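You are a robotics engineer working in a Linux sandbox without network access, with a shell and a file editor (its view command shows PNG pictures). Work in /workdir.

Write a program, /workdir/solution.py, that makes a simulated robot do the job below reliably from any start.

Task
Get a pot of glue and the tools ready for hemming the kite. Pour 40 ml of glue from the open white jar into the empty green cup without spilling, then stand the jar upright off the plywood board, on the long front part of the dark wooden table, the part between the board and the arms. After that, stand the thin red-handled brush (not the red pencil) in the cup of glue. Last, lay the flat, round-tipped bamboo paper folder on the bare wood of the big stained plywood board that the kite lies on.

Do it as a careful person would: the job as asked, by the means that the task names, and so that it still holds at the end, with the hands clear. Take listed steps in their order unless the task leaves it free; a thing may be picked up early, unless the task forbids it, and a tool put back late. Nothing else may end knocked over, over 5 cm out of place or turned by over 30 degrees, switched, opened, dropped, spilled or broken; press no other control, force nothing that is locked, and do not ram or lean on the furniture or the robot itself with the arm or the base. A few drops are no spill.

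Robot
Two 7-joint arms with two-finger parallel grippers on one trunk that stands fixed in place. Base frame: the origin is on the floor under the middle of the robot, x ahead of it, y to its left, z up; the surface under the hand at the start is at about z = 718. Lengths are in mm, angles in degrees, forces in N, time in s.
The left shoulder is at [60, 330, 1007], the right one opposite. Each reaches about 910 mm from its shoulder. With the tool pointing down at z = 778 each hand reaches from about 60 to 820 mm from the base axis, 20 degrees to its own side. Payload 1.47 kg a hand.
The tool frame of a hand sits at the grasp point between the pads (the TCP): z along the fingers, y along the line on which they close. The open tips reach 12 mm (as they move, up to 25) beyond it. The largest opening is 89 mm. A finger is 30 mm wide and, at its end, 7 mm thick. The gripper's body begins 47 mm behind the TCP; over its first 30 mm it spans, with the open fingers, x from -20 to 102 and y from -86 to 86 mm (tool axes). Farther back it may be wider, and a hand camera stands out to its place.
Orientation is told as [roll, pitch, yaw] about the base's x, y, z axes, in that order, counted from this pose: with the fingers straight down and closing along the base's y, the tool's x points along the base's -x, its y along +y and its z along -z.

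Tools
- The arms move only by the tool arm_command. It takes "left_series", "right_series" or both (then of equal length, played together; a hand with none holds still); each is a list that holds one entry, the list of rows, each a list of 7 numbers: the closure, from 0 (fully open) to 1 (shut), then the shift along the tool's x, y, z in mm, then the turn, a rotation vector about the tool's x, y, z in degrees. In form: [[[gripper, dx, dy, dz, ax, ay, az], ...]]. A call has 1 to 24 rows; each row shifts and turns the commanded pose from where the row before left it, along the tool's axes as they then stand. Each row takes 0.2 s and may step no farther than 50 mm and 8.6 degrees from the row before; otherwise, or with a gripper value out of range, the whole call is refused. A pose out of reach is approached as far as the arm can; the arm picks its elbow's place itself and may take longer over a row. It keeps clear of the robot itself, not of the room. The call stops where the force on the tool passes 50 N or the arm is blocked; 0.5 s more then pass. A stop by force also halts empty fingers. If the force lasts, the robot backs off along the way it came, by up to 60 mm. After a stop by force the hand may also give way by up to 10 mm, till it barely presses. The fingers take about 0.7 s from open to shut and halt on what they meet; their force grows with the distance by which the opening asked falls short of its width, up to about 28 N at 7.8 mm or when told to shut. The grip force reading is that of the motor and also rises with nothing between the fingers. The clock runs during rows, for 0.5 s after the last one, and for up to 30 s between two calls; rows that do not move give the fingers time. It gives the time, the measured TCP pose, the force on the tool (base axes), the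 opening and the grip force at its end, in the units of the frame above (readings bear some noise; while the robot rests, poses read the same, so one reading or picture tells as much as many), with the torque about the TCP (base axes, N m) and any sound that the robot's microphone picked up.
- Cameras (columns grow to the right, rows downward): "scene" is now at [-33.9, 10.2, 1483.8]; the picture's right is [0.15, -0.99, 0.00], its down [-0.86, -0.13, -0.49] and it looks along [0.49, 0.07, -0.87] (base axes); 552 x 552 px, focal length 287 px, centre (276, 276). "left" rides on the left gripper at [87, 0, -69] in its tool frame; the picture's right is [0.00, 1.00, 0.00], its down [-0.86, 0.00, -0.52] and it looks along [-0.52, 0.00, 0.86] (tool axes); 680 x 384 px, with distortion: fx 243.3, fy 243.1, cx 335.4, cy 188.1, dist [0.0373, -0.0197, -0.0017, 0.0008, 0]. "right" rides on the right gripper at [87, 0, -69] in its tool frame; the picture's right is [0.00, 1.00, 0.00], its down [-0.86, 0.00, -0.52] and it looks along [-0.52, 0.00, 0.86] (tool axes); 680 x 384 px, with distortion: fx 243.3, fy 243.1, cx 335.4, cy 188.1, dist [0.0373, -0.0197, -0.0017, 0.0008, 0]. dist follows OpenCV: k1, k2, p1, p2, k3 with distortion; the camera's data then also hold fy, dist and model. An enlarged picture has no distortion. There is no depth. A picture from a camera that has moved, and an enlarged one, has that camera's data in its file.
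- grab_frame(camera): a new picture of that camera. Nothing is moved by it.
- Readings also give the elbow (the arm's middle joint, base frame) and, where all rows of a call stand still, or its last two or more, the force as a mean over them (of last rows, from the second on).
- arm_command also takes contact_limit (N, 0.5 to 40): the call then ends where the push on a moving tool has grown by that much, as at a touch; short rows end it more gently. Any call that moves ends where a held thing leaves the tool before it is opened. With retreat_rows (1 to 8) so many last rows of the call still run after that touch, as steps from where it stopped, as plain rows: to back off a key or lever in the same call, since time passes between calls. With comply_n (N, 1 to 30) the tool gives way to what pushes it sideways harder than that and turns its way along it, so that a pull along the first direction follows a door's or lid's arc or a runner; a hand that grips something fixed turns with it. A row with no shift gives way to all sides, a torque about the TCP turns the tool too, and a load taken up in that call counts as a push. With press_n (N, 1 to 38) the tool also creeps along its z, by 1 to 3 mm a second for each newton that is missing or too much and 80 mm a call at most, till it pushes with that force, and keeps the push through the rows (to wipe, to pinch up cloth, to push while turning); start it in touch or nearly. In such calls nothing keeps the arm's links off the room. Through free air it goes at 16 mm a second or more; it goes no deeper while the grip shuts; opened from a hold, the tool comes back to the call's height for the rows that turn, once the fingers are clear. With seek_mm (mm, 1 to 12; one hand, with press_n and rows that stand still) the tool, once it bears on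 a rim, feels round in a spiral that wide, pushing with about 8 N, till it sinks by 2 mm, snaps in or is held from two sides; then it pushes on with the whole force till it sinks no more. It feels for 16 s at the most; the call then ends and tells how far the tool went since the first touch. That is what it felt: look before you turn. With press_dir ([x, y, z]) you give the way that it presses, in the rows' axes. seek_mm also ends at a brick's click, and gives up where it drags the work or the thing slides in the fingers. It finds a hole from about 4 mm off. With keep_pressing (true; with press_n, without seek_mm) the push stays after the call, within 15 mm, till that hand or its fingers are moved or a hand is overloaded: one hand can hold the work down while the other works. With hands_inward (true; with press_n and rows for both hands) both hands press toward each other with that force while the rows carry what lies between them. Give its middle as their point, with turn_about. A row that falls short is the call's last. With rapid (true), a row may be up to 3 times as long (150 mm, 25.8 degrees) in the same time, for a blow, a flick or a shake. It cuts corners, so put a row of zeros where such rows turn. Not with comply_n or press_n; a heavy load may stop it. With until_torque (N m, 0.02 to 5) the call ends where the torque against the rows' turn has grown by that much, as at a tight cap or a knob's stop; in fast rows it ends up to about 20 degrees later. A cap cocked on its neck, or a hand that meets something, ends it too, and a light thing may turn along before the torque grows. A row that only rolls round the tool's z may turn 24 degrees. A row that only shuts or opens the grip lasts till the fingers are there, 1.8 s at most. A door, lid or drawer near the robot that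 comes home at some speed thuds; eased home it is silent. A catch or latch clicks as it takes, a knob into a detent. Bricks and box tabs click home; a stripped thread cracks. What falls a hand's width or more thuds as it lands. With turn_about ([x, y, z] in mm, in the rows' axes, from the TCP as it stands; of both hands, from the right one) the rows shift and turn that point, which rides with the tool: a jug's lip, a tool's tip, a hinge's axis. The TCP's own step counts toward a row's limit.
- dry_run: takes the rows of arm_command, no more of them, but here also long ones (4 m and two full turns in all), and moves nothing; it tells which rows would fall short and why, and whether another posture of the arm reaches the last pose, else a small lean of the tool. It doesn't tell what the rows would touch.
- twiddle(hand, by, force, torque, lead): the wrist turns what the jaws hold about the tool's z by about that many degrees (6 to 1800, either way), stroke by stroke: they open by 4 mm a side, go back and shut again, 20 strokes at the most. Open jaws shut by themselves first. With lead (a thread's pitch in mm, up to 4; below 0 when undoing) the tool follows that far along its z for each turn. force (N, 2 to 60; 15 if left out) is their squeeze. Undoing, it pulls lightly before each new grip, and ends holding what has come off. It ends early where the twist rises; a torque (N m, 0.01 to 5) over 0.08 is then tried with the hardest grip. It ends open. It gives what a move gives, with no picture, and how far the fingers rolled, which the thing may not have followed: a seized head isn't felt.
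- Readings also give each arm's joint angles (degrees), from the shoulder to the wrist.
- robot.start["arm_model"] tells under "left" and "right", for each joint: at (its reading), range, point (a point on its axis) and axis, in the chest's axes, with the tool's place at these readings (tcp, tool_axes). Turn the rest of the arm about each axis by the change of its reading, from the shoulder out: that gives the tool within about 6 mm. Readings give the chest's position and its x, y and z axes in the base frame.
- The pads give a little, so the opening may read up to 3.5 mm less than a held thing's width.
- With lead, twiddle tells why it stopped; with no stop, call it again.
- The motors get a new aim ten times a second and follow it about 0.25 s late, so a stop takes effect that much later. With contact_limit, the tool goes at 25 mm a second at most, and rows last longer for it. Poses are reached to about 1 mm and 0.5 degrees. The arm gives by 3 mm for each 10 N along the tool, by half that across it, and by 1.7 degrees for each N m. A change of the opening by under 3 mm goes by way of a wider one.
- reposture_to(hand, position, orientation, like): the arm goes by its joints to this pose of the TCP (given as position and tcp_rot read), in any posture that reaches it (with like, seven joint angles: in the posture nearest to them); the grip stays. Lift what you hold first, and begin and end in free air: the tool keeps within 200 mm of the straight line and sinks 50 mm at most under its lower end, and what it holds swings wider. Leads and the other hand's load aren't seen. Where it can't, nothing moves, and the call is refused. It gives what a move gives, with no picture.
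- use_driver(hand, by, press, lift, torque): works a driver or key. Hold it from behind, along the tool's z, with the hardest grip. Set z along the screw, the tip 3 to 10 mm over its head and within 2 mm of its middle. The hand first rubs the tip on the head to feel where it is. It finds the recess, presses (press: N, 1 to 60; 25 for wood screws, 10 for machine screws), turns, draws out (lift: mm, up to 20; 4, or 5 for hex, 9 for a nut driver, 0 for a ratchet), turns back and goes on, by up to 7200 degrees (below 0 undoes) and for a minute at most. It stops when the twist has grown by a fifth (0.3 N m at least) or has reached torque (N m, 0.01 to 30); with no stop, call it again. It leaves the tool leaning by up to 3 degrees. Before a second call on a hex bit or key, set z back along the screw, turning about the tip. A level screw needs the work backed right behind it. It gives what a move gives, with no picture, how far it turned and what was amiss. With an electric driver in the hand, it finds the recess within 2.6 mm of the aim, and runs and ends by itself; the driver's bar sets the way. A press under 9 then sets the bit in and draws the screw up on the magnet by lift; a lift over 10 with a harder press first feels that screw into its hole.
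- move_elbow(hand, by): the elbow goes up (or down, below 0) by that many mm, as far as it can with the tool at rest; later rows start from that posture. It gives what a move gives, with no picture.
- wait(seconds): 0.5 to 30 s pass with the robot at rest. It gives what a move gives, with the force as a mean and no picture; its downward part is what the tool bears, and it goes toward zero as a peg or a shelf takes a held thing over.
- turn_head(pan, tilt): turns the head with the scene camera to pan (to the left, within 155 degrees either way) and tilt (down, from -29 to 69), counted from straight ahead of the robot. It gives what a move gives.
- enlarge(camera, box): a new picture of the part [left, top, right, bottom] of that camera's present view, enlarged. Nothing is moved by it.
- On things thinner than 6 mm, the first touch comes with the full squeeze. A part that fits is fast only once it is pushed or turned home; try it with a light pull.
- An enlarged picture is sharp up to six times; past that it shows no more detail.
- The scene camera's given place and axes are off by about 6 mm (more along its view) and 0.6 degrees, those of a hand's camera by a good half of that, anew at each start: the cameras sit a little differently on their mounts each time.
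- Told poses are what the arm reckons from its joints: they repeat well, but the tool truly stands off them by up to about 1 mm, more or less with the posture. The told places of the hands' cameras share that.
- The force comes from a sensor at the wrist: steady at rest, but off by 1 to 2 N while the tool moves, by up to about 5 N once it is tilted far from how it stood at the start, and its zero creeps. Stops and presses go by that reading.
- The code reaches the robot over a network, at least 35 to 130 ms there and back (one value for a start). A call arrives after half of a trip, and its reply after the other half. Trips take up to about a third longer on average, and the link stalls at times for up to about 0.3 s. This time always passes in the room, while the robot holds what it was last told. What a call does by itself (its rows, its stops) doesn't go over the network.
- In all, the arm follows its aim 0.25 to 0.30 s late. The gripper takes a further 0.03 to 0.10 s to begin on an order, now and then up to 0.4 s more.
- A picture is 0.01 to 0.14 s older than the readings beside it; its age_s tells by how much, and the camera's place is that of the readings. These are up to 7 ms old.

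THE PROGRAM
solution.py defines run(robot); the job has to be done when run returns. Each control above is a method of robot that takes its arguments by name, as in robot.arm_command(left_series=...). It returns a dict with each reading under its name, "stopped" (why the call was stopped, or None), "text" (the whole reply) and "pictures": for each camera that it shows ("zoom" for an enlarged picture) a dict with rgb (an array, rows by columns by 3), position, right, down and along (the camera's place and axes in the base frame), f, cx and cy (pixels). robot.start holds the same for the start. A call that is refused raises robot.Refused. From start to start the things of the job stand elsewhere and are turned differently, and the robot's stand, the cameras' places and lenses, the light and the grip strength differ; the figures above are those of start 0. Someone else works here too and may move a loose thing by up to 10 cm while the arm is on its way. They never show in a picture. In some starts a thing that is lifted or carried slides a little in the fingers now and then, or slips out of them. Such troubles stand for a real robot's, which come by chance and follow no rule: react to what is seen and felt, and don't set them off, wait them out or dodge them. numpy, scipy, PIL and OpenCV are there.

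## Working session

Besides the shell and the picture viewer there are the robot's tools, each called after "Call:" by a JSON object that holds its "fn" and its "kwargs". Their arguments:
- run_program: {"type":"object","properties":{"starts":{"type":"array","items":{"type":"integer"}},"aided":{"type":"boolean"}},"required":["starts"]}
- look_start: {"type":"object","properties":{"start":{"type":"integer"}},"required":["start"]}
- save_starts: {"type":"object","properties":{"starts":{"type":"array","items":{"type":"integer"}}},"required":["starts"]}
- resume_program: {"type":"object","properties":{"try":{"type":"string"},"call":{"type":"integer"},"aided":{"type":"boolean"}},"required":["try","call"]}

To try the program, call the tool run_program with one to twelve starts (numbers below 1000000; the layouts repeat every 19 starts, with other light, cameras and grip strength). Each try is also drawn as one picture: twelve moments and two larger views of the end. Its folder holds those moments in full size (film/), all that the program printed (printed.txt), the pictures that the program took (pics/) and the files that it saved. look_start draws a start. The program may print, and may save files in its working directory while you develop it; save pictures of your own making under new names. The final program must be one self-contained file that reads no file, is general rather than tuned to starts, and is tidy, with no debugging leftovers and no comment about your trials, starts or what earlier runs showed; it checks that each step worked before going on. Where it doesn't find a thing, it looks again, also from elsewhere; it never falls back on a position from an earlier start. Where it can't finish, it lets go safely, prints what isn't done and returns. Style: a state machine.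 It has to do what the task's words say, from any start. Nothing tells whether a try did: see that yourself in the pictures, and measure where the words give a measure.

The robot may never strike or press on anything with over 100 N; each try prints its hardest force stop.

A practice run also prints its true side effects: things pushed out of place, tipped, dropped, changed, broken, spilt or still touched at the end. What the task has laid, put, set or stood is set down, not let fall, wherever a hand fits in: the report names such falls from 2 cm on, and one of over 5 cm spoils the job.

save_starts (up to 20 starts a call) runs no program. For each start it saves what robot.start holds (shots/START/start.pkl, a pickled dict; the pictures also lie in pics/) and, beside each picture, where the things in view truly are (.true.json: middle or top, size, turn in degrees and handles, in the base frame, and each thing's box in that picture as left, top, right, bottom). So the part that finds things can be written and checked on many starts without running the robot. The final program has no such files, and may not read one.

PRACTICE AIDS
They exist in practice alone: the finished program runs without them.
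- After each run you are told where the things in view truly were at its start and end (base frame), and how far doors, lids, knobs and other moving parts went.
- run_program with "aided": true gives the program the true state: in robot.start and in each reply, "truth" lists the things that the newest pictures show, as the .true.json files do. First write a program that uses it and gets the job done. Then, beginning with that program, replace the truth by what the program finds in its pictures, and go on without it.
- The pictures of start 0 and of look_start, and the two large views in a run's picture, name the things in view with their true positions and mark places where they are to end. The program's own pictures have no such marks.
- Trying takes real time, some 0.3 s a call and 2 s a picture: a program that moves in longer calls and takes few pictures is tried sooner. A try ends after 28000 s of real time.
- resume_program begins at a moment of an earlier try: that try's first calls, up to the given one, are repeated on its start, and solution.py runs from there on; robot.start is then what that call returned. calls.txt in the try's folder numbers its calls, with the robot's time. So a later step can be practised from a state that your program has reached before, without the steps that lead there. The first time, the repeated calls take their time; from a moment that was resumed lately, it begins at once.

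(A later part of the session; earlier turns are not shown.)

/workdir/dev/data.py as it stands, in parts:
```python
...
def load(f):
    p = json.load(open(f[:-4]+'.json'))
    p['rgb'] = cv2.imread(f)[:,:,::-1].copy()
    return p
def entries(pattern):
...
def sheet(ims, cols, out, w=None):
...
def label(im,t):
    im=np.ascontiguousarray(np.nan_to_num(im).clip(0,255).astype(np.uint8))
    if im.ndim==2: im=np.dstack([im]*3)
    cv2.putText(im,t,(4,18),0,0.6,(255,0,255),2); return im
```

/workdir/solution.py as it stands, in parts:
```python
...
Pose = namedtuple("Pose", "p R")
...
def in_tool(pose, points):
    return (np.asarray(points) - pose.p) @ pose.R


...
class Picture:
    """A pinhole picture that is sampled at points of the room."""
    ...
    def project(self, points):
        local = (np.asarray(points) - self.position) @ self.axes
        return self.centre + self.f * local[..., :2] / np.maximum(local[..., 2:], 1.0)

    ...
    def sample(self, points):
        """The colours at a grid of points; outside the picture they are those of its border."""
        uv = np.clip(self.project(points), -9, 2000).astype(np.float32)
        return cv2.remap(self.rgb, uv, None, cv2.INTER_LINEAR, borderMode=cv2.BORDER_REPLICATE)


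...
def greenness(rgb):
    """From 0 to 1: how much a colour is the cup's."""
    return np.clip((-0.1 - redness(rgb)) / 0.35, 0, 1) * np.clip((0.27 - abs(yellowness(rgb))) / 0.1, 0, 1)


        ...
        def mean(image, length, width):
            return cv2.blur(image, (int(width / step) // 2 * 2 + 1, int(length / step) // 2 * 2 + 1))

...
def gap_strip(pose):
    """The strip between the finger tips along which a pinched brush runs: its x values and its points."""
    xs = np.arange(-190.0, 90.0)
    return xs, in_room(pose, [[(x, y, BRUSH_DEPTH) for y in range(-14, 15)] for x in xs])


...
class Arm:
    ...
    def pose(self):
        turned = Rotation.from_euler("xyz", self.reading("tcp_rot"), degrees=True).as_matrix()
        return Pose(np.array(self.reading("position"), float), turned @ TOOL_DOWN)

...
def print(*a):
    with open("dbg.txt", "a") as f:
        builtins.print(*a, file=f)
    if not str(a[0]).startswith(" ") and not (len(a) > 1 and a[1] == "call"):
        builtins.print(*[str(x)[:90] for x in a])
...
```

```bash
cd /workdir && cat dev/src/c_arm.py dev/src/d_plan.py
```

```text
# ---------------------------------------------------------------- arms

def hand_spheres(opening):
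    """The hand as spheres (x, y, z, radius) in the tool frame."""
    spheres = [(0, 0, -72, 26), (-42, 0, -97, 22), (93, 0, -76, 20), (65, 0, -105, 12),
               (0, 0, -180, 42), (0, 0, -225, 45), (0, 0, -262, 48)]
    for s in (-1, 1):
        spheres += [(0, s * (opening / 2 + 2), z, 14) for z in (8, -10, -26)]
        spheres += [(0, s * (40 + 0.36 * opening), -58, 15), (0, s * (24 + 0.42 * opening), -38, 14),
                    (12, s * 40, -59, 14), (-12, s * 40, -59, 14),
                    (0, s * 28, -72, 26), (0, s * 22, -105, 33), (0, s * 15, -135, 38)]
    return np.array(spheres, float)


def rod_spheres(one_end, other_end, radius):
    return np.column_stack([np.linspace(one_end, other_end, 10), np.full(10, radius)])


def finger_reach(opening):
    """How far the finger tips stand out beyond the TCP."""
    return 25.0 - 13.0 * (opening / 89.0) ** 3


def least_gap(centres, radii, columns):
    """The least gap between spheres and upright columns (x, y, radius, top)."""
    columns = np.asarray(columns, float)
    beside = np.linalg.norm(centres[:, None, :2] - columns[:, :2], axis=2) - columns[:, 2]
    above = centres[:, 2:] - columns[:, 3]
    return (np.hypot(np.maximum(beside, 0), np.maximum(above, 0)) - radii[:, None]).min()


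def clearance(poses, spheres, columns):
    """The least gap between the columns and spheres that are carried through the poses."""
    columns = np.array(columns, float)
    return min(least_gap(in_room(pose, spheres[:, :3]), spheres[:, 3], columns)
               for pose in subdivide(poses[0], poses, 20, 10))


class Link:
    """The robot, with its latest readings."""

    def __init__(self, robot):
        self.robot = robot
        self.readings = dict(robot.start)

    def call(self, control, **arguments):
        try:
            reply = getattr(self.robot, control)(**arguments)
        except self.robot.Refused as refusal:
            raise Refusal(f"{control} was refused: {refusal}") from None
        self.readings.update(reply)
        return reply

    def wait(self, seconds):
        self.call("wait", seconds=seconds)

    def enlarge(self, camera, frame, points):
        """An enlarged picture of the part of the camera's view that holds the points."""
        height, width = frame.rgb.shape[:2]
        uv = frame.project(points)
        low = np.clip(uv.min(0), 0, [width - 40, height - 40])
        high = np.clip(uv.max(0), low + 40, [width, height])
        box = [int(v) for v in (*low, *high)]
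        return Picture(self.call("enlarge", camera=camera, box=box)["pictures"]["zoom"])


class Arm:
    """One arm: its kinematics, its moves, its gripper and its camera."""

    FULL_OPENING = 89.0
    SPARE_TRAVEL = np.radians([8, 8, 8, 2, 8, 8, 8])
    LEAST_BEND = math.radians(26)
    # Spheres of the forearm: back from the wrist, out along the wrist's hinge, radius.
    FOREARM = np.array([(0, 0, 48), (0, 55, 50), (60, 55, 45), (120, 45, 48), (190, 10, 58), (260, 0, 60)], float)

    def __init__(self, link, name):
        self.link, self.name = link, name
        self.side = 1 if name == "left" else -1
        start = link.robot.start
        model, chest = start["arm_model"][name], np.array(start["chest position"])
        self.rest = np.radians(model["at"])
        self.limits = np.radians(model["range"])
        self.axes = np.array([unit(np.array(axis)) for axis in model["axis"]])
        self.crosses = np.array([np.cross(np.eye(3), axis) for axis in self.axes])
        self.points = np.array(model["point"]) + chest
        self.home = Pose(np.array(model["tcp"]) + chest, np.array(model["tool_axes"]).T)
        self.shoulder = self.points[1]
        self.closure = 0.0
        self.lens = Picture(start["pictures"][name])
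        self.lens_place = in_tool(self.pose, self.lens.position)
        self.lens_axes = self.pose.R.T @ self.lens.axes

    def reading(self, what):
        return self.link.readings[f"{self.name}_{what}"]

    @property
    def pose(self):
        turned = Rotation.from_euler("xyz", self.reading("tcp_rot"), degrees=True).as_matrix()
        return Pose(np.array(self.reading("position"), float), turned @ TOOL_DOWN)

    @property
    def joints(self):
        return np.radians(self.reading("joint angles"))

    @property
    def opening(self):
        return self.reading("gripper_width")

    def bearing(self, point):
        return heading_of(point - self.shoulder)

    def above(self, pose):
        """The pose in free air over the given one, drawn toward the shoulder where that is far away."""
        excess = np.clip(apart(pose.p, self.shoulder) - 640, 0, 110)
        return raised(shifted(pose, -excess * level(self.bearing(pose.p))), FREE_Z)

    def forward(self, q):
        """The tool's pose, the joints' axes and points on these axes, at the joint angles q."""
        R, t = np.eye(3), np.zeros(3)
        axes, points = np.empty((7, 3)), np.empty((7, 3))
        for i, angle in enumerate(q - self.rest):
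            axes[i], points[i] = R @ self.axes[i], R @ self.points[i] + t
            K = self.crosses[i]
            R = R @ (np.eye(3) + math.sin(angle) * K + (1 - math.cos(angle)) * K @ K)
            t = points[i] - R @ self.points[i]
        return Pose(R @ self.home.p + t, R @ self.home.R), axes, points

    def forearm_gap(self, q, columns):
        """The least gap between the forearm and the table or the columns."""
        _, axes, points = self.forward(q)
        centres, radii = points[5] + self.side * self.FOREARM[:, :2] @ axes[4:6], self.FOREARM[:, 2]
        return min(least_gap(centres, radii, columns), (centres[:, 2] - radii).min() - BOARD_Z)

    def ease(self, q):
        """How far the posture is from the joints' stops and from a stretched elbow; below 0 it is too near."""
        spare = np.minimum(q - self.limits[:, 0], self.limits[:, 1] - q) - self.SPARE_TRAVEL
        return min(spare.min(), q[3] - self.LEAST_BEND)

    def solve(self, goal, q, rounds, weights=np.ones(7)):
        """Joint angles near q that reach the goal, or None."""
        for _ in range(rounds):
            pose, axes, points = self.forward(q)
            error = np.r_[(goal.p - pose.p) / 300, turn_vector(goal.R @ pose.R.T)]
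            if np.linalg.norm(error) < 2e-3:
                return np.radians(wrap(np.degrees(q)))
            J = np.vstack([np.cross(axes, pose.p - points).T / 300, axes.T])
            step = weights * (J.T @ np.linalg.solve((J * weights) @ J.T + 1e-3 * np.eye(6), error))
            q = q + step * min(1.0, 0.4 / np.abs(step).max())
        return None

    def posture(self, goal):
        """A posture for the goal with the elbow up and the wrist bent its roomy way, or None."""
        swing = -self.side * self.bearing(goal.p)
        weights = np.array([1, 1, 0.1, 1, 1, 1, 4.0])
        for twist, (lift, bend, roll) in product((0, 35, -35), ((30, 95, 0), (30, 95, 80), (30, 95, -80), (-20, 140, 0))):
            q = self.solve(goal, np.radians([swing - twist, lift, twist, bend, roll, 60, -1.5 * roll]), 40, weights)
            if q is not None and self.ease(q) > 0 and math.degrees(q[5]) > 12 and abs(math.degrees(q[2])) < 60:
                return q
        return None

    def trace(self, q, poses, columns):
        """The posture after following the poses from q; None where the arm could not, or its forearm is in the way."""
        if q is None:
            return None
        least_ease, least_room = min(0.0, self.ease(q) - 0.05), min(40.0, self.forearm_gap(q, columns) - 2)
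        for pose in subdivide(self.forward(q)[0], poses, 50, 12):
            reached = self.solve(pose, q, 12)
            if reached is None or np.abs(reached - q).max() > 1.0:
                return None
            q = reached
            if self.ease(q) < least_ease or self.forearm_gap(q, columns) < least_room:
                return None
        return q

    def rows(self, path):
        rows, last = [], self.pose
        for pose in path:
            spin = np.degrees(turn_vector(last.R.T @ pose.R))
            rows.append([self.closure, *in_tool(last, pose.p).tolist(), *spin.tolist()])
            last = pose
        return rows

    def send(self, rows, **options):
        return self.link.call("arm_command", **{f"{self.name}_series": [rows]}, **options)["stopped"]

    def can_follow(self, poses):
        """Ask the robot whether the arm reaches all of the poses from where it is."""
        reply = self.link.call("dry_run", **{f"{self.name}_series": [self.rows(poses)]})
        return not any("would fall short" in name for name in reply)

    def follow(self, poses, step, turn, options):
        path = subdivide(self.pose, poses, step, turn)
        for first in range(0, len(path), 24):
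            stopped = self.send(self.rows(path[first:first + 24]), **options)
            if stopped:
                raise Blocked(f"the {self.name} arm was stopped: {stopped}")

    def is_at(self, goal, distance, angle):
        return np.linalg.norm(self.pose.p - goal.p) < distance and angle_between(self.pose.R, goal.R) < angle

    def move(self, *poses, step=40.0, turn=8.0, **options):
        """Follow the poses in straight lines and make sure of arriving."""
        self.follow(poses, step, turn, options)
        if self.is_at(poses[-1], 20, 8) and not self.is_at(poses[-1], 5, 2.5):
            self.follow(poses[-1:], 5, 2, options)
        if not self.is_at(poses[-1], 6, 3):
            raise Blocked(f"the {self.name} arm fell short of its goal")

    def rise(self, back=0.0):
        """Back off along the fingers and go up into free air; ending a little short of it does no harm."""
        if back:
            self.follow([backed_off(self.pose, back)], 15, 8, {})
        if self.pose.p[2] < FREE_Z - 5:
            self.follow([self.above(self.pose)], 30, 8, {})
        if self.pose.p[2] < FREE_Z - 40:
            raise Blocked(f"the {self.name} arm did not get clear of the table")

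    def touch_down(self, z, slack):
        """Creep down until the tool meets something, which has to happen within `slack` of the height z."""
        for _ in range(5):
            depths = np.arange(1.4, self.pose.p[2] - z + slack + 6, 1.4)[:24]
            met = self.send(self.rows(shifted(self.pose, -depth * UP) for depth in depths), contact_limit=3.5)
            if self.pose.p[2] < z - slack:
                raise Setback(f"the {self.name} hand did not meet the surface")
            if met and self.pose.p[2] < z + slack:
                return
        raise Blocked(f"the {self.name} hand met something above the surface")

    def swing_to(self, goal, q):
        """Go to the goal in the posture q; both ends must be well above everything."""
        try:
            self.reposture(goal, q)
        except Refusal:
            halfway = Pose(at_height((goal.p + self.pose.p) / 2, 1080.0), tool_axes(self.bearing(goal.p), 90))
            self.reposture(halfway, self.posture(halfway))
            self.reposture(goal, q)

    def reposture(self, goal, q):
        orientation = Rotation.from_matrix(goal.R @ TOOL_DOWN).as_euler("xyz", degrees=True)
        like = {} if q is None else {"like": np.degrees(q).tolist()}
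        reply = self.link.call("reposture_to", hand=self.name, position=goal.p.tolist(),
                               orientation=orientation.tolist(), **like)
        if reply["stopped"]:
            raise Blocked(f"the {self.name} arm was stopped: {reply['stopped']}")
        if not self.is_at(goal, 15, 6):
            raise Blocked(f"the {self.name} arm fell short of its goal")

    def set_opening(self, opening):
        self.closure = float(np.clip(1 - opening / self.FULL_OPENING, 0, 1))
        self.send([[self.closure, 0, 0, 0, 0, 0, 0]])

    def look(self, points):
        """An enlarged picture of the points from the hand's camera."""
        pose = self.pose
        self.lens.position, self.lens.axes = in_room(pose, self.lens_place), pose.R @ self.lens_axes
        return self.link.enlarge(self.name, self.lens, points)

    def park(self):
        """Go to the side, out of the head camera's sight of the work."""
        goal = Pose(np.array([400.0, 670.0 * self.side, 1080.0]), tool_axes(0, 90))
        if np.linalg.norm(self.pose.p - goal.p) > 20:
            self.swing_to(goal, self.posture(goal))

    def viewing_pose(self, target, heading, dip, distance):
        """The tool pose that puts the target in the upper middle of the camera's view."""
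        R = tool_axes(heading, dip)
        sight = R @ self.lens_axes @ unit(np.array([0.0, -0.3, 1.0]))
        return Pose(target - distance * sight - R @ self.lens_place, R)


class Head:
    """The camera on the head; `correction` is added to its told place."""

    def __init__(self, link):
        self.link = link
        self.frame = None
        self.correction = np.zeros(3)

    def aim(self, point):
        eye = Picture(self.link.robot.start["pictures"]["scene"]).position
        tilt = math.degrees(math.atan2(eye[2] - point[2], apart(point, eye)))
        self.link.call("turn_head", pan=heading_of(point - eye), tilt=tilt)
        self.frame = Picture(self.link.call("grab_frame", camera="scene")["pictures"]["scene"])

    def look(self, points):
        picture = self.link.enlarge("scene", self.frame, points - self.correction)
        picture.position += self.correction
        return picture
# ---------------------------------------------------------------- planning

Route = namedtuple("Route", "arm poses first_posture last_posture")
LIFTS, BENDS = (0, 45, 100, 180), (0, 90, -90, 180, -180, 280, -280)


def route(arm, poses, columns, posture=None):
    """The poses as a route if the arm can follow them, from the posture given or from one that suits."""
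    first = arm.posture(poses[0]) if posture is None else posture
    last = arm.trace(first, poses, columns)
    return None if last is None else Route(arm, poses, first, last)


def held_pose(hold, place, heading, tilt):
    """The tool pose that puts the held point at the place, the held thing tilted forward."""
    R = tool_axes(heading, hold.dip + tilt)
    return Pose(place - R @ hold.point, R)


def sideways(arm, point, angle):
    """The heading that turns from the arm's line of reach toward the other arm."""
    return arm.bearing(point) - arm.side * angle


def take_routes(arms, postures, approaches, opening, columns, onward):
    """Ways to a grasp from which the thing can be carried on; roomy ones come first."""
    spheres = hand_spheres(opening)
    options = [(clearance(poses, spheres, columns), arm, posture, poses)
               for rank in zip(*map(approaches, arms)) for arm, posture, poses in zip(arms, postures, rank)]
    for gap, arm, posture, poses in sorted(options, key=lambda option: -min(option[0] // 8, 3)):
        found = route(arm, poses, columns, posture) if gap > 4 else None
        if found and any(onward(arm, found.last_posture, shifted(poses[-1], CARRY_HEIGHT * UP))):
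            yield found


def glide(start, goal, lift, bend, spin):
    """A path from one pose to another that arches up by `lift`, bows to the left by `bend` and turns by `spin`."""
    left, shares = level(heading_of(goal.p - start.p) + 90), np.linspace(0, 1, 9)
    return [Pose(start.p + k * (goal.p - start.p) + bend * bow * left + lift * math.sqrt(bow) * UP,
                 tool_axes(facing(start) + k * spin, dip_of(start) + k * (dip_of(goal) - dip_of(start))))
            for k, bow in zip(shares, np.sin(math.pi * shares))]


def carry_routes(arm, posture, start, endings, spheres, columns, has_room=lambda ending: True):
    """Ways to carry a thing over the table to one of the endings, which are lists of poses.

    Low and short ways and early endings come first.
    """
    room = min(30, clearance([start], spheres, columns) - 2)
    nearest_x = min(start.p[0], WORK_AREA[0, 0]) - 5

    @cache
    def is_usable(index):
        ending = endings[index]
        return clearance(ending[:1], spheres, columns) > room and has_room(ending) and route(arm, ending, columns)

    options = []
    for index, (goal, *_) in enumerate(endings):
        turn, descent = wrap(facing(goal) - facing(start)), max(0.0, start.p[2] - goal.p[2])
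        for lift, bend, spin in product(LIFTS, BENDS, (turn, turn - math.copysign(360, turn))):
            cost = max(lift - descent / 2, lift / 10) / 4 + abs(bend) / 45 + abs(spin) / 70 + 12 * index / len(endings)
            options.append((cost, index, lift, bend, spin))
    for _, index, *shape in sorted(options):
        if is_usable(index):
            path = glide(start, endings[index][0], *shape)
            if min(pose.p[0] for pose in path) > nearest_x and clearance(path, spheres, columns) > room:
                yield route(arm, path + endings[index], columns, posture)


def lip_of(hold):
    return Hold(hold.point + JAR_MOUTH * tool_axes(0, hold.dip)[0], hold.dip)


def jar_spheres(hold):
    axis = tool_axes(0, hold.dip)[2]
    jar = rod_spheres(hold.point - 25 * axis, hold.point - (JAR_HEIGHT - 18) * axis, JAR_RADIUS + 3)
    return np.vstack([hand_spheres(2 * JAR_RADIUS), jar])


JAR_HOLD = Hold((JAR_HEIGHT - JAR_GRIP_HEIGHT) * tool_axes(0, JAR_GRIP_DIP)[2], JAR_GRIP_DIP)


def jar_approaches(arm, jar):
    for angle in (35, 50, 20, 65, 80, 5, 95, -30, -50):
        heading = sideways(arm, jar.at, angle)
        grasp = Pose(jar.at + JAR_GRIP_HEIGHT * UP, tool_axes(heading, JAR_GRIP_DIP))
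        lookout = shifted(raised(grasp, FREE_Z), -170 * level(heading))
        yield [lookout, backed_off(grasp, 85), backed_off(grasp, 52), grasp]


def lip_height(tilt):
    """How high above the table the lip has to be for the jar's side to clear the cup."""
    return CUP_HEIGHT + np.interp(tilt, [0, 30, 50, 60, 70, 80, 90], [115, 100, 64, 47, 36, 28, 23])


def pour_pose(hold, cup, heading, tilt, higher=0.0):
    """The tilted jar with its lip a little beyond the middle of the cup, since slow glue creeps back under it."""
    lip = cup.at + (lip_height(tilt) + higher) * UP + np.interp(tilt, [DRY_TILT, 85], [3, 11]) * level(heading)
    return held_pose(lip_of(hold), lip, heading, tilt)


POURING = ((DRY_TILT, 30), (DRY_TILT, 0), (80, 0), (95, 0), (108, 0))


def pour_routes(arm, posture, start, hold, cup, columns):
    """Upright and low to a lookout before the cup, and from there on to pouring."""
    endings = []
    for heading in (sideways(arm, cup.at, angle) for angle in (75, 90, 60, 105, 45)):
        lookout = held_pose(hold, cup.at - 150 * level(heading) + (JAR_HEIGHT + CARRY_HEIGHT) * UP, heading, 0)
        endings.append([lookout] + [pour_pose(hold, cup, heading, *stage) for stage in POURING])
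    return carry_routes(arm, posture, start, endings, jar_spheres(hold), columns)


def jar_down_routes(arm, hold, places, columns, room, tilt):
    """Ways to stand the jar on one of the places and to leave it with that much room around the open hand."""
    endings = []
    for place, heading in places:
        down = held_pose(hold, place + JAR_HEIGHT * UP, heading, tilt)
        back = backed_off(down, 85)
        endings.append([shifted(down, CARRY_HEIGHT * UP), down, back, arm.above(back)])
    return carry_routes(arm, arm.joints, arm.pose, endings, jar_spheres(hold), columns,
                        lambda ending: clearance(ending, hand_spheres(Arm.FULL_OPENING), columns) > room)


def flat_approach(arm, point, heading, dip, opening):
    """From above until the finger tips stand on the surface on either side of the point."""
    R = tool_axes(heading, dip)
    tips = at_height(point, TABLE_Z + 1 + 8 * abs(math.cos(math.radians(dip))))
    grasp = Pose(tips - finger_reach(opening) * R[:, 2], R)
    return [arm.above(grasp), shifted(grasp, 45 * UP), grasp]


def handle_approaches(arm, brush, opening):
    point = brush.at - (BRUSH_LENGTH / 2 - BRUSH_GRIP) * brush.along
    return [flat_approach(arm, point, heading_of(-brush.along), dip, opening) for dip in (90, 102, 78)]


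def brush_hold(lifted):
    """The hold of the brush by its tip, once it is lifted straight up."""
    dip = dip_of(lifted) - 90
    return Hold(BRUSH_DEPTH * UP + (BRUSH_GRIP - BRUSH_LENGTH) * tool_axes(0, dip)[2], dip)


def brush_poses(hold, cup, heading, stages):
    """The poses for stages given as the tip's offset from the cup, its height, and the brush's lean."""
    return [held_pose(hold, cup.at + ahead * level(heading) + z * UP, heading, lean) for ahead, z, lean in stages]


BRUSH_TO_LOOKOUT = ((-330, CARRY_HEIGHT + 5, 90), (-230, 60, 50))
BRUSH_TO_RIM = ((-120, CUP_HEIGHT + 35, 28), (-2, CUP_HEIGHT + 30, 14))
BRUSH_TO_FLOOR = ((-8, 40, 19), (-14, CUP_FLOOR + 5, 26))


def brush_routes(arm, posture, start, hold, cup, folder, columns):
    """Ways into the cup, which is the first column; those that lean the handle away from the folder come first."""
    def crowding(heading):
        return max(0.0, 170 - apart(cup.at + 70 * level(heading), folder.at)) if folder else 0.0

    rod = rod_spheres(hold.point, hold.point + BRUSH_LENGTH * tool_axes(0, hold.dip)[2], BRUSH_WIDTH)
    spheres, endings = np.vstack([hand_spheres(BRUSH_WIDTH), rod]), []
    for heading in sorted((sideways(arm, cup.at, angle) for angle in (70, 85, 55, 100, 40, -60, -80)), key=crowding):
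        poses = brush_poses(hold, cup, heading, BRUSH_TO_LOOKOUT + BRUSH_TO_RIM + BRUSH_TO_FLOOR)
        if clearance(poses[1:], spheres, columns[1:]) > 15:
            raise_by = max(0.0, 30 - clearance(poses[:2], spheres, columns[1:]))
            endings.append([shifted(poses[0], raise_by * UP), *poses[1:], backed_off(poses[-1], 70)])
    return carry_routes(arm, posture, start, endings, spheres, columns)


def middle_approaches(arm, thing, opening):
    return [flat_approach(arm, thing.at + shift * thing.along, heading_of(way * thing.along), dip, opening)
            for dip, shift, way in product((90, 70), (0, 25, -25, 45, -45), (1, -1))]


def middle_hold(lifted, thing):
    """The hold of a flat thing by the middle of its underside, once it is lifted straight up."""
    return Hold(in_tool(lifted, at_height(thing.at, TABLE_Z + 1 + CARRY_HEIGHT)), dip_of(lifted))


def board_routes(arm, posture, start, hold, places, columns):
    """Ways to lay a long flat thing on one of the places."""
    half = (FOLDER_LENGTH / 2 - 8) * tool_axes(0, hold.dip)[0]
    rod = rod_spheres(hold.point - half, hold.point + half, FOLDER_WIDTH / 2 + 2)
    spheres, endings = np.vstack([hand_spheres(50), rod]), []
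    for place in places:
        headings = (heading_of(place.along), heading_of(-place.along))
        for heading in sorted(headings, key=lambda heading: abs(wrap(heading - facing(start)))):
            down = held_pose(hold, place.at, heading, 0)
            endings.append([shifted(down, CARRY_HEIGHT * UP), down, arm.above(down)])
    return carry_routes(arm, posture, start, endings, spheres, columns,
                        lambda ending: clearance(ending[1:], spheres, columns) > 25)
```

```bash
cd /workdir && cat > dev/u1.py <<'E'
import sys; sys.path.insert(0,'/workdir/dev'); sys.path.insert(0,'/workdir')
from data import *
import solution as S
ims=[]
for e in entries('024*'):
    if e['state']=='STAND_BRUSH' and e['k']==1:
        if sum(1 for r,_ in ims if r==e['run'])>=1: continue
        p=load(e['file']); P=S.Picture(p); pose=S.Pose(np.array(e['p']),np.array(e['R']))
        xs,strip=S.gap_strip(pose)
        sel=strip[(xs>-130)&(xs<-85)]
        g=S.greenness(P.sample(sel))>0.3
        im=p['rgb'].copy()
        uv=P.project(np.array([sel[0,0],sel[0,-1],sel[-1,-1],sel[-1,0]])).astype(np.int32)
        cv2.polylines(im,[uv],True,(255,255,0),1)
        print(e['run'],im.shape,g[:,:14].mean().round(2),g[:,15:].mean().round(2))
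        ims.append((e['run'],label(im,e['run'][-3:])))
sheet([i for _,i in ims],5,'pics/m.png',1500)
E
python3 dev/u1.py
```

```text
024_start100 (385, 680, 3) 0.15 0.25
024_start101 (385, 680, 3) 0.37 0.35
024_start102 (385, 680, 3) 0.48 0.42
024_start103 (385, 680, 3) 0.32 0.34
024_start104 (385, 680, 3) 0.44 0.49
024_start105 (385, 680, 3) 0.58 0.45
024_start106 (385, 680, 3) 0.35 0.33
024_start107 (385, 680, 3) 0.12 0.01
024_start108 (385, 680, 3) 0.06 0.12
024_start109 (385, 680, 3) 0.17 0.13
```

View /workdir/pics/m.png

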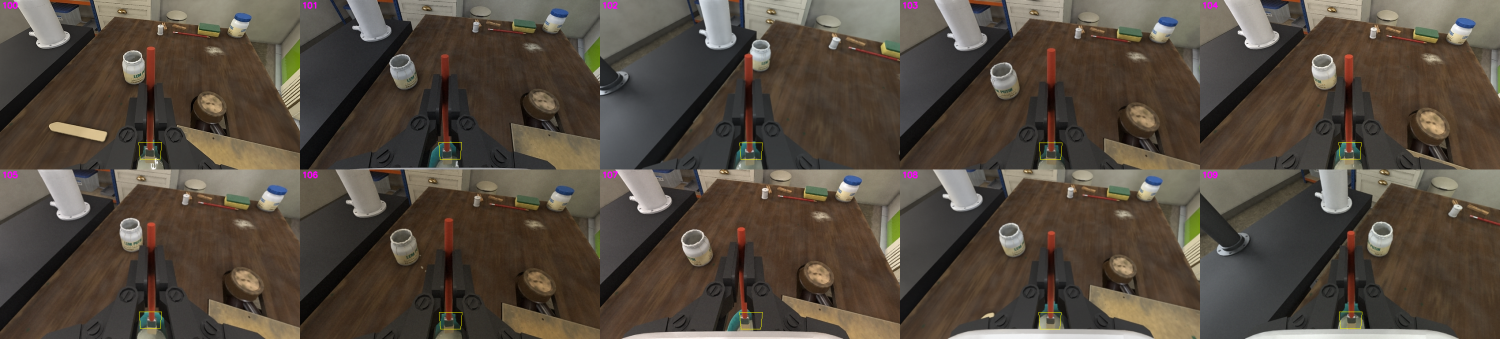

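```bash
cd /workdir && cat > dev/u1.py <<'E'
import sys; sys.path.insert(0,'/workdir/dev'); sys.path.insert(0,'/workdir')
from data import *
import solution as S
ims=[]
for e in entries('024*'):
    if e['state']=='STAND_BRUSH' and e['k']==1:
        if sum(1 for r,_ in ims if r==e['run'])>=1: continue
        p=load(e['file']); P=S.Picture(p); pose=S.Pose(np.array(e['p']),np.array(e['R']))
        xs,strip=S.gap_strip(pose)
        sel=strip[(xs>-130)&(xs<-85)]
        im=p['rgb'].copy()
        uv=P.project(np.array([sel[0,0],sel[0,-1],sel[-1,-1],sel[-1,0]])).astype(np.int32)
        cv2.polylines(im,[uv],True,(255,255,0),1)
        im=cv2.resize(im[275:385,270:410],None,fx=2.2,fy=2.2,interpolation=cv2.INTER_CUBIC)
        ims.append((e['run'],label(im*1.5,e['run'][-3:])))
sheet([i for _,i in ims],5,'pics/m.png',1500)
E
python3 dev/u1.py
```

```text
(no output)
```

View /workdir/pics/m.png

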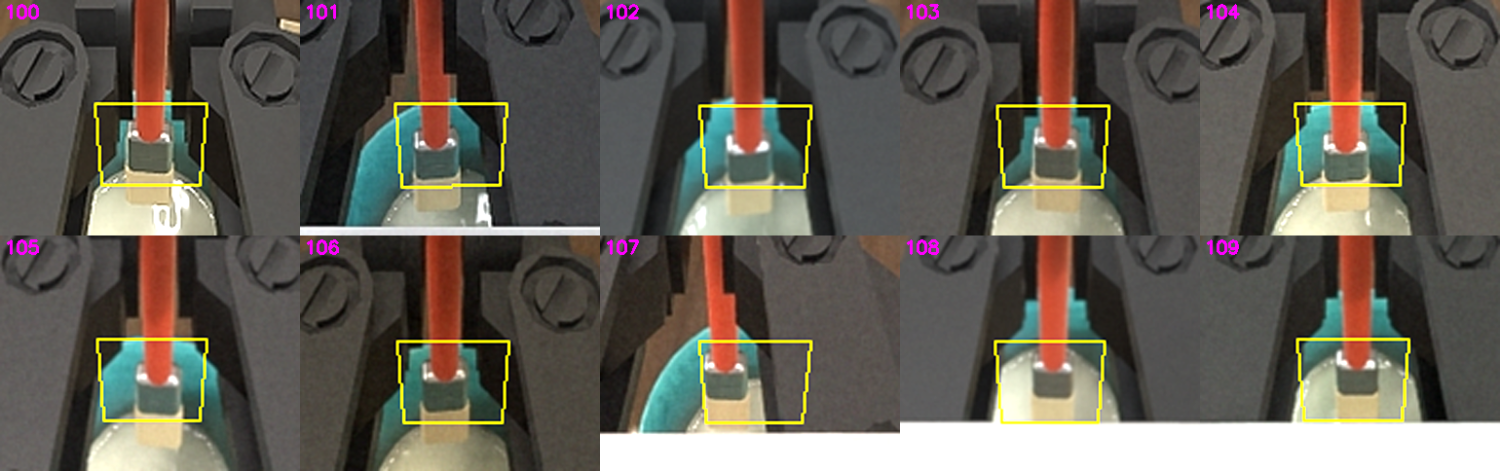

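```bash
cd /workdir && python3 - <<'E'
import sys; sys.path.insert(0,'/workdir/dev'); sys.path.insert(0,'/workdir')
from data import *
import solution as S
ims=[]
for run in ('024_start107','024_start105'):
    es=[e for e in entries(run) if e['state']=='BRING_BRUSH']
    e=es[0]
    p=load(e['file']); P=S.Picture(p); pose=S.Pose(np.array(e['p']),np.array(e['R']))
    print(run, S.in_tool(pose,P.position).round(1), (pose.R.T@P.axes).round(3).tolist(), P.f, P.centre)
    xs,strip=S.gap_strip(pose)
    im=p['rgb'].copy()
    uv=P.project(strip[:,14]).astype(np.int32)
    cv2.polylines(im,[uv],False,(255,255,0),1)
    ims.append(im*1.4)
    ims.append(cv2.imread('runs/'+run+'/pics/000_right.png')[:,:,::-1]*1.4)
sheet(ims,2,'pics/m.png')
E
```

```text
024_start107 [ 86.5   0.1 -71. ] [[-0.001, -0.856, -0.516], [1.0, -0.001, 0.0], [-0.001, -0.516, 0.856]] 311.1 [340.6 137. ]
024_start105 [ 86.4  -0.  -71.2] [[0.0, -0.856, -0.517], [1.0, -0.001, 0.002], [-0.002, -0.517, 0.856]] 311.1 [340.6 137. ]
```

View /workdir/pics/m.png

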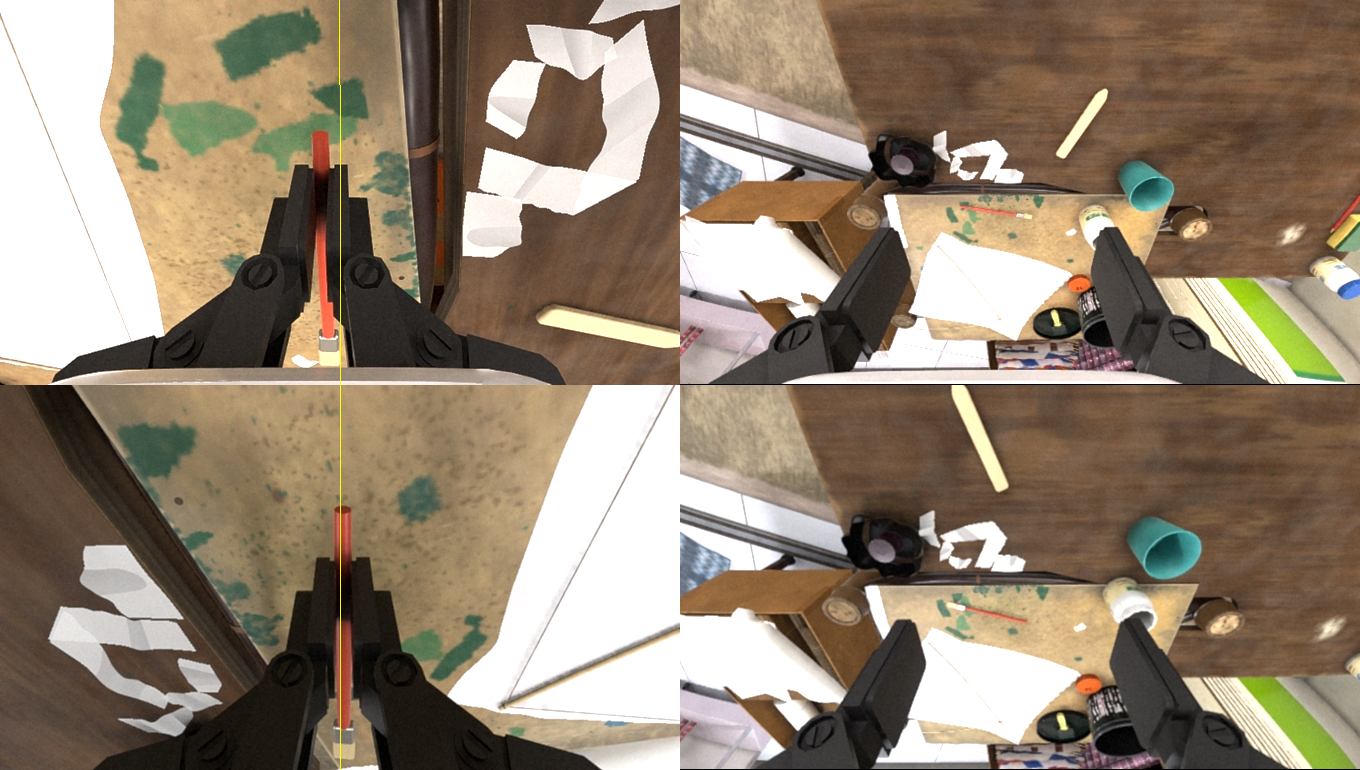

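```bash
cd /workdir && for d in runs/0{09,1*,2*}_start*; do [ -f $d/dbg.txt ] && echo $(basename $d | sed 's/.*start//') $(grep -m1 "lens error" $d/dbg.txt | sed 's/.*error//'); done | grep "\[" | sort -n -u -k1,1 | tr '\n' ';' ; ls shots | wc -l; ls shots | tr '\n' ' '; ls shots/0 shots/0/pics 2>/dev/null
```

```text
0 [ 0.7 -2.2 -3.5];1 [ 0.7 3.2 -3.5];2 [ 1.6 0.5 -5. ];3 [ 0.2 -0.5 -4.4];4 [ 0.9 1.6 -4.2];5 [ 7.4 -0.5 -9.1];6 [0.2 0.5 0.4];7 [ 2.1 0.5 -1.4];8 [ 0.5 -0.5 -0.2];9 [ 1.3 1.6 -3.2];10 [ 2.9 -0.5 -6.9];11 [ 0.2 -0.5 5. ];12 [ 0.4 -1.6 3.9];13 [ 0.9 -1.1 -3. ];16 [-0.4 -1. 1.7];25 [ 1.9 -2.1 -11.8];100 [0.2 1.6 2. ];101 [ 0.7 -3.8 -3.5];102 [ 0. -1.6 0. ];103 [ 0.3 0.5 -0.6];104 [ 0.8 -0.6 -1.9];105 [ 1. 0. -1.5];106 [ 0.6 -1.1 -2.4];107 [ 1.3 -8. -2.1];108 [0.2 2.1 6.9];109 [-0.7 -0.5 5.7];19
0 1 10 11 12 13 14 15 16 17 18 2 3 4 5 6 7 8 9 shots/0:
pics
start.pkl

shots/0/pics:
000_left.json
000_left.png
000_left.true.json
000_right.json
000_right.png
000_right.true.json
000_scene.json
000_scene.png
000_scene.true.json
```

```bash
cd /workdir && cat > dev/u2.py <<'E'
import sys; sys.path.insert(0,'/workdir/dev'); sys.path.insert(0,'/workdir')
from data import *
import solution as S
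seen=set(); out=[]
for pat in ('01*','024*'):
  for e in entries(pat):
    if e['state']=='STAND_BRUSH' and e['k']==1 and e['run'] not in seen:
        seen.add(e['run'])
        p=load(e['file']); P=S.Picture(p); pose=S.Pose(np.array(e['p']),np.array(e['R']))
        if e['run'].endswith('107'): P.position+=8*pose.R[:,1]
        if e['run'].endswith('101'): P.position+=3.8*pose.R[:,1]
        xs,strip=S.gap_strip(pose)
        g=S.greenness(P.sample(strip))>0.3
        rows=np.flatnonzero(g.sum(1)>2)
        out.append((round(g[(xs>-150)&(xs<-50)].mean(),3),e['run'],xs[rows[0]] if len(rows) else None,xs[rows[-1]] if len(rows) else None))
for o in sorted(out)[:8]+sorted(out)[-3:]: print(o)
print(len(out))
E
python3 dev/u2.py; grep -n -B3 -A22 -m1 "^TAKE_FOLDER call" runs/024_start109/dbg.txt | cut -c1-150; grep -n -B12 -A6 "did not close" runs/024_start103/dbg.txt | cut -c1-170
```

```text
(np.float64(0.092), '024_start100', np.float64(-125.0), np.float64(18.0))
(np.float64(0.11), '024_start108', np.float64(-96.0), np.float64(-66.0))
(np.float64(0.13), '015_start0', np.float64(-107.0), np.float64(-75.0))
(np.float64(0.134), '010_start33', np.float64(-124.0), np.float64(-82.0))
(np.float64(0.137), '024_start109', np.float64(-99.0), np.float64(-66.0))
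(np.float64(0.144), '024_start103', np.float64(-127.0), np.float64(-83.0))
(np.float64(0.146), '024_start107', np.float64(-127.0), np.float64(-82.0))
(np.float64(0.147), '010_start25', np.float64(-124.0), np.float64(-78.0))
(np.float64(0.308), '010_start21', np.float64(-138.0), np.float64(-71.0))
(np.float64(0.315), '016_start3', np.float64(-129.0), np.float64(-80.0))
(np.float64(0.349), '010_start37', np.float64(-190.0), np.float64(-71.0))
33
72-   glimpse 118 cup [326.5 -11.1]
73-   glimpse 119 jar [288.2 220.9]
74-   glimpse 121 folder [ 231.  -273.9]
75:TAKE_FOLDER call 121 t 131.0 cpu 12 right [-46, 0, 1, 98, 0, 82, -45] w 37.9
76-TAKE_FOLDER: reposture_to was refused: it found no way there; nothing moved
77-RECOVER call 124 t 137.3 cpu 13 left [27, -37, 0, 131, 0, 86, -47] w 88.8
78-SURVEY call 124 t 137.3 cpu 13 left [27, -37, 0, 131, 0, 86, -47] w 88.8
79-   glimpse 129 cup [326.5 -11. ]
80-   glimpse 130 jar [288.2 220.9]
81-   glimpse 132 folder [ 231.  -273.9]
82-TAKE_FOLDER call 132 t 141.6 cpu 16 left [-38, 0, -7, 98, 0, 82, -45] w 88.8
83-TAKE_FOLDER: reposture_to was refused: it found no way there; nothing moved
84-RECOVER call 135 t 149.7 cpu 17 left [27, -37, 0, 131, 0, 86, -47] w 88.8
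85-SURVEY call 135 t 149.7 cpu 17 left [27, -37, 0, 131, 0, 86, -47] w 88.8
86-   glimpse 140 cup [326.5 -11.1]
87-   glimpse 141 jar [288.2 220.9]
88-   glimpse 143 folder [ 231.  -273.9]
89-TAKE_FOLDER call 143 t 154.0 cpu 20 left [-38, 0, -7, 98, 0, 82, -45] w 88.8
90-TAKE_FOLDER: reposture_to was refused: it found no way there; nothing moved
91-RECOVER call 146 t 165.7 cpu 26 left [25, -38, 0, 131, 0, 86, -48] w 88.8
92-SURVEY call 146 t 165.7 cpu 26 left [25, -38, 0, 131, 0, 86, -48] w 88.8
93-   glimpse 151 cup [326.5 -11. ]
94-   glimpse 152 jar [288.2 220.9]
95-   glimpse 154 folder [ 231.  -273.9]
96-TAKE_FOLDER call 154 t 169.1 cpu 28 left [-38, 0, -7, 98, 0, 82, -45] w 88.8
97-TAKE_FOLDER: reposture_to was refused: it found no way there; nothing moved
52-   jar 70 ([51.3, 0.5, -19.7], 21) None
53-   jar 73 ([51.3, -1.0, -19.7], 21) None
54-   stop 75 arm_command stopped in row 16 (right hand): the force on the tool changed by as much as [322.2, 157.7, 755.2] [-0.1, 0.7, 0.6]
55-SURVEY call 78 t 74.9 cpu 7 right [21, 2, 13, 136, 86, 62, -133] w 88.9
56-   glimpse 83 cup [505.7  -7.3]
57-   glimpse 84 jar [321.7 155.6]
58-   glimpse 85 brush None
59-   glimpse 89 folder [ 446.5 -195.5]
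60-TAKE_BRUSH call 89 t 79.2 cpu 10 right [-19, 0, -26, 98, 0, 82, -45] w 88.9
61-   confirm 92 brush [ 656.9 -310.8]
62-   confirm 96 brush [ 652.1 -314.3]
63-   stop 98 arm_command stopped in row 13 (right hand): the force on the tool changed by as much as [653.6, -364.9, 744.6] [0.0, -0.1, 0.1]
64:TAKE_BRUSH: the fingers did not close on the brush
65-RECOVER call 100 t 99.4 cpu 10 right [-2, 41, -2, 97, 2, 42, 84] w 0.0
66-SURVEY call 102 t 102.5 cpu 10 right [-1, 25, -3, 86, 2, 70, 84] w 0.0
67-   glimpse 107 cup [505.7  -7.3]
68-   glimpse 108 jar [321.7 155.7]
69-   glimpse 110 brush [ 631.1 -395.5]
70-   glimpse 111 folder [ 446.5 -195.5]
```

```bash
cd /workdir; grep -n "^TAKE_FOLDER call\|^LAY_FOLDER call\|confirm.*folder" runs/024_start109/dbg.txt | cut -c1-130; grep -n "reposture" runs/024_start109/calls.txt | tail -32 | cut -c1-230; cat dev/t5.py | head -50
```

```text
75:TAKE_FOLDER call 121 t 131.0 cpu 12 right [-46, 0, 1, 98, 0, 82, -45] w 37.9
82:TAKE_FOLDER call 132 t 141.6 cpu 16 left [-38, 0, -7, 98, 0, 82, -45] w 88.8
89:TAKE_FOLDER call 143 t 154.0 cpu 20 left [-38, 0, -7, 98, 0, 82, -45] w 88.8
96:TAKE_FOLDER call 154 t 169.1 cpu 28 left [-38, 0, -7, 98, 0, 82, -45] w 88.8
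103:TAKE_FOLDER call 165 t 184.7 cpu 36 left [-39, 0, -6, 98, 0, 82, -45] w 88.8
110:TAKE_FOLDER call 176 t 200.6 cpu 44 left [-39, 0, -6, 98, 0, 82, -45] w 88.8
117:TAKE_FOLDER call 187 t 221.6 cpu 58 left [-38, 0, -7, 98, 0, 82, -45] w 88.8
118:   confirm 190 folder [ 227.3 -264.5]
124:   confirm 200 folder [ 226.8 -271.8]
126:LAY_FOLDER call 206 t 261.2 cpu 74 left [73, 38, 0, 95, 0, 48, 152] w 22.1
1:1 3.2 s reposture_to
2:2 5.9 s reposture_to
9:9 13.2 s reposture_to
79:79 82.2 s reposture_to
88:88 90.8 s reposture_to
114:114 129.9 s reposture_to
122:122 137.3 s reposture_to
123:123 140.4 s reposture_to
131:131 149.7 s reposture_to
132:132 152.9 s reposture_to
140:140 165.7 s reposture_to
141:141 168.0 s reposture_to
149:149 180.4 s reposture_to
150:150 183.6 s reposture_to
158:158 196.2 s reposture_to
159:159 199.5 s reposture_to
167:167 218.0 s reposture_to
168:168 220.4 s reposture_to
176:176 237.5 s reposture_to
203:203 282.9 s reposture_to
import pickle, time, types, sys
sys.path.insert(0,'/workdir/dev')
from kin import truth
from data import *
exec(''.join(open('/workdir/dev/src/'+n+'.py').read() for n in ('a_head','b_see','c_arm','d_plan')))
def fi(g):
    t=time.time(); r=next(filter(None,g),None); return r, round(time.time()-t,1)
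SURF={}
for e in entries('010*'):
    if e['camera']=='scene' and e['state']=='SURVEY' and e['k']==1 and e['done']==3: SURF.setdefault(e['truth']['board']['top'][1],e)
SURF={k:Surfaces(Picture(load(e['file']))) for k,e in SURF.items()}
what=sys.argv[1]; rng=np.random.default_rng(int(sys.argv[2])); N=int(sys.argv[3]); nb=0; TT=[]
for n in range(N):
    i=rng.integers(19)
    robot=types.SimpleNamespace(start=pickle.load(open(f'/workdir/shots/{i}/start.pkl','rb')))
    L=Link(robot); arms=[Arm(L,n) for n in ('right','left')]
    T=truth(i); yb=T['plywood work board']['top'][1]; S=SURF[yb]
    def th(n): return Thing(at_height(T[n]['centre'],719 if 'jar' in n else 718), level(T[n]['yaw']))
    jar,cup,br,fo=map(th,('glue jar','rinse cup','glue brush','bamboo paper folder'))
    cols=[(*cup.at[:2],CUP_RIM,803)]+S.columns()
    def moved(t,R,A):
        while True:
            m=Thing(t.at+rng.uniform(.4,1)*R*level(rng.uniform(0,360)),level(heading_of(t.along)+rng.uniform(-A,A)))
            pts=m.at+np.linspace(-80,80,9)[:,None]*m.along*(what!='jar')
            C=np.array(cols)
            if (np.linalg.norm(pts[:,None,:2]-C[:,:2],axis=2)-C[:,2]).min()>(8 if what!='jar' else 45) and pts[:,0].min()>200 and pts[:,1].min()>yb-310: return m
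    R,A=float(sys.argv[4]),float(sys.argv[5])
    if what!='jar': cols.append((min(cup.at[0]-80,480),cup.at[1]+230,JAR_RADIUS,812))
    if what=='brush':
        t=moved(br,R,A); app=lambda a:handle_approaches(a,t,38); op=38; on=lambda a,q,gr:brush_routes(a,q,gr,brush_hold(gr),cup,fo,cols)
    elif what=='folder':
        lean=level(arms[0].bearing(cup.at)+70); t=moved(fo,R,A); cols+=[(*(cup.at + o * lean)[:2], 0.3 * o, TABLE_Z + 50 + 1.25 * o) for o in (40, 60, 80)]
        pl=S.places_on_board(); app=lambda a:middle_approaches(a,t,50); op=50; on=lambda a,q,gr:board_routes(a,q,gr,middle_hold(gr,t),pl,cols)
    else:
        t=moved(jar,R,A); app=lambda a:jar_approaches(a,t); op=89; on=lambda a,q,st:pour_routes(a,q,st,JAR_HOLD,cup,cols)
    r,tt=fi(take_routes(arms,[None]*2,app,op,cols,on)); TT.append(tt)
    if r is None and what=='brush':
        pl=S.places_on_board(); app=lambda a:middle_approaches(a,t,38); on=lambda a,q,gr:board_routes(a,q,gr,middle_hold(gr,t),pl,cols)
        r,tt=fi(take_routes(arms,[None]*2,app,op,cols,on)); print('(reloc',r is not None,tt,end=') ')
    if r:
        st=shifted(r.poses[-1],42*UP); c=next(filter(None,on(r.arm,r.last_posture,st)))
        posts=[(685,yb+380,42,760),(650,yb-400,42,760)]
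        sp=hand_spheres(op)
        if what!='jar': sp=np.vstack([sp,rod_spheres([-140 if what=='brush' else -75,0,22],[40 if what=='brush' else 75,0,22],8)])
        else: sp=jar_spheres(JAR_HOLD)
        g1,g2=clearance(r.poses,hand_spheres(op),posts),clearance(c.poses[:10],sp,posts)
        if min(g1,g2)<12: print('POST',i,yb,r.arm.name,t.at[:2].round(),round(g1),round(g2))
    if r is None:
        nb+=1; why=[]
        for a in arms:
```

```bash
cd /workdir && python3 - <<'E'
import sys; sys.path.insert(0,'/workdir/dev'); sys.path.insert(0,'/workdir')
from data import *
import solution as S
ims=[]
for e in entries('024_start103'):
    if 84<=e['n']<=89:
        print(e['n'],e.get('finds') and [(f[0],f[2] and np.round(f[2]).tolist()) for f in e['finds']])
        ims.append(label(cv2.imread(e['file'])[:,:,::-1],str(e['n'])))
sheet(ims,3,'pics/m.png',1500)
E
```

```text
84 [('jar', [322.0, 156.0, 719.0])]
85 [('brush', None)]
86 [('brush', None)]
87 [('brush', None)]
88 [('brush', [668.0, -325.0, 724.0]), ('folder', [448.0, -195.0, 725.0])]
89 [('folder', [447.0, -195.0, 725.0])]
```

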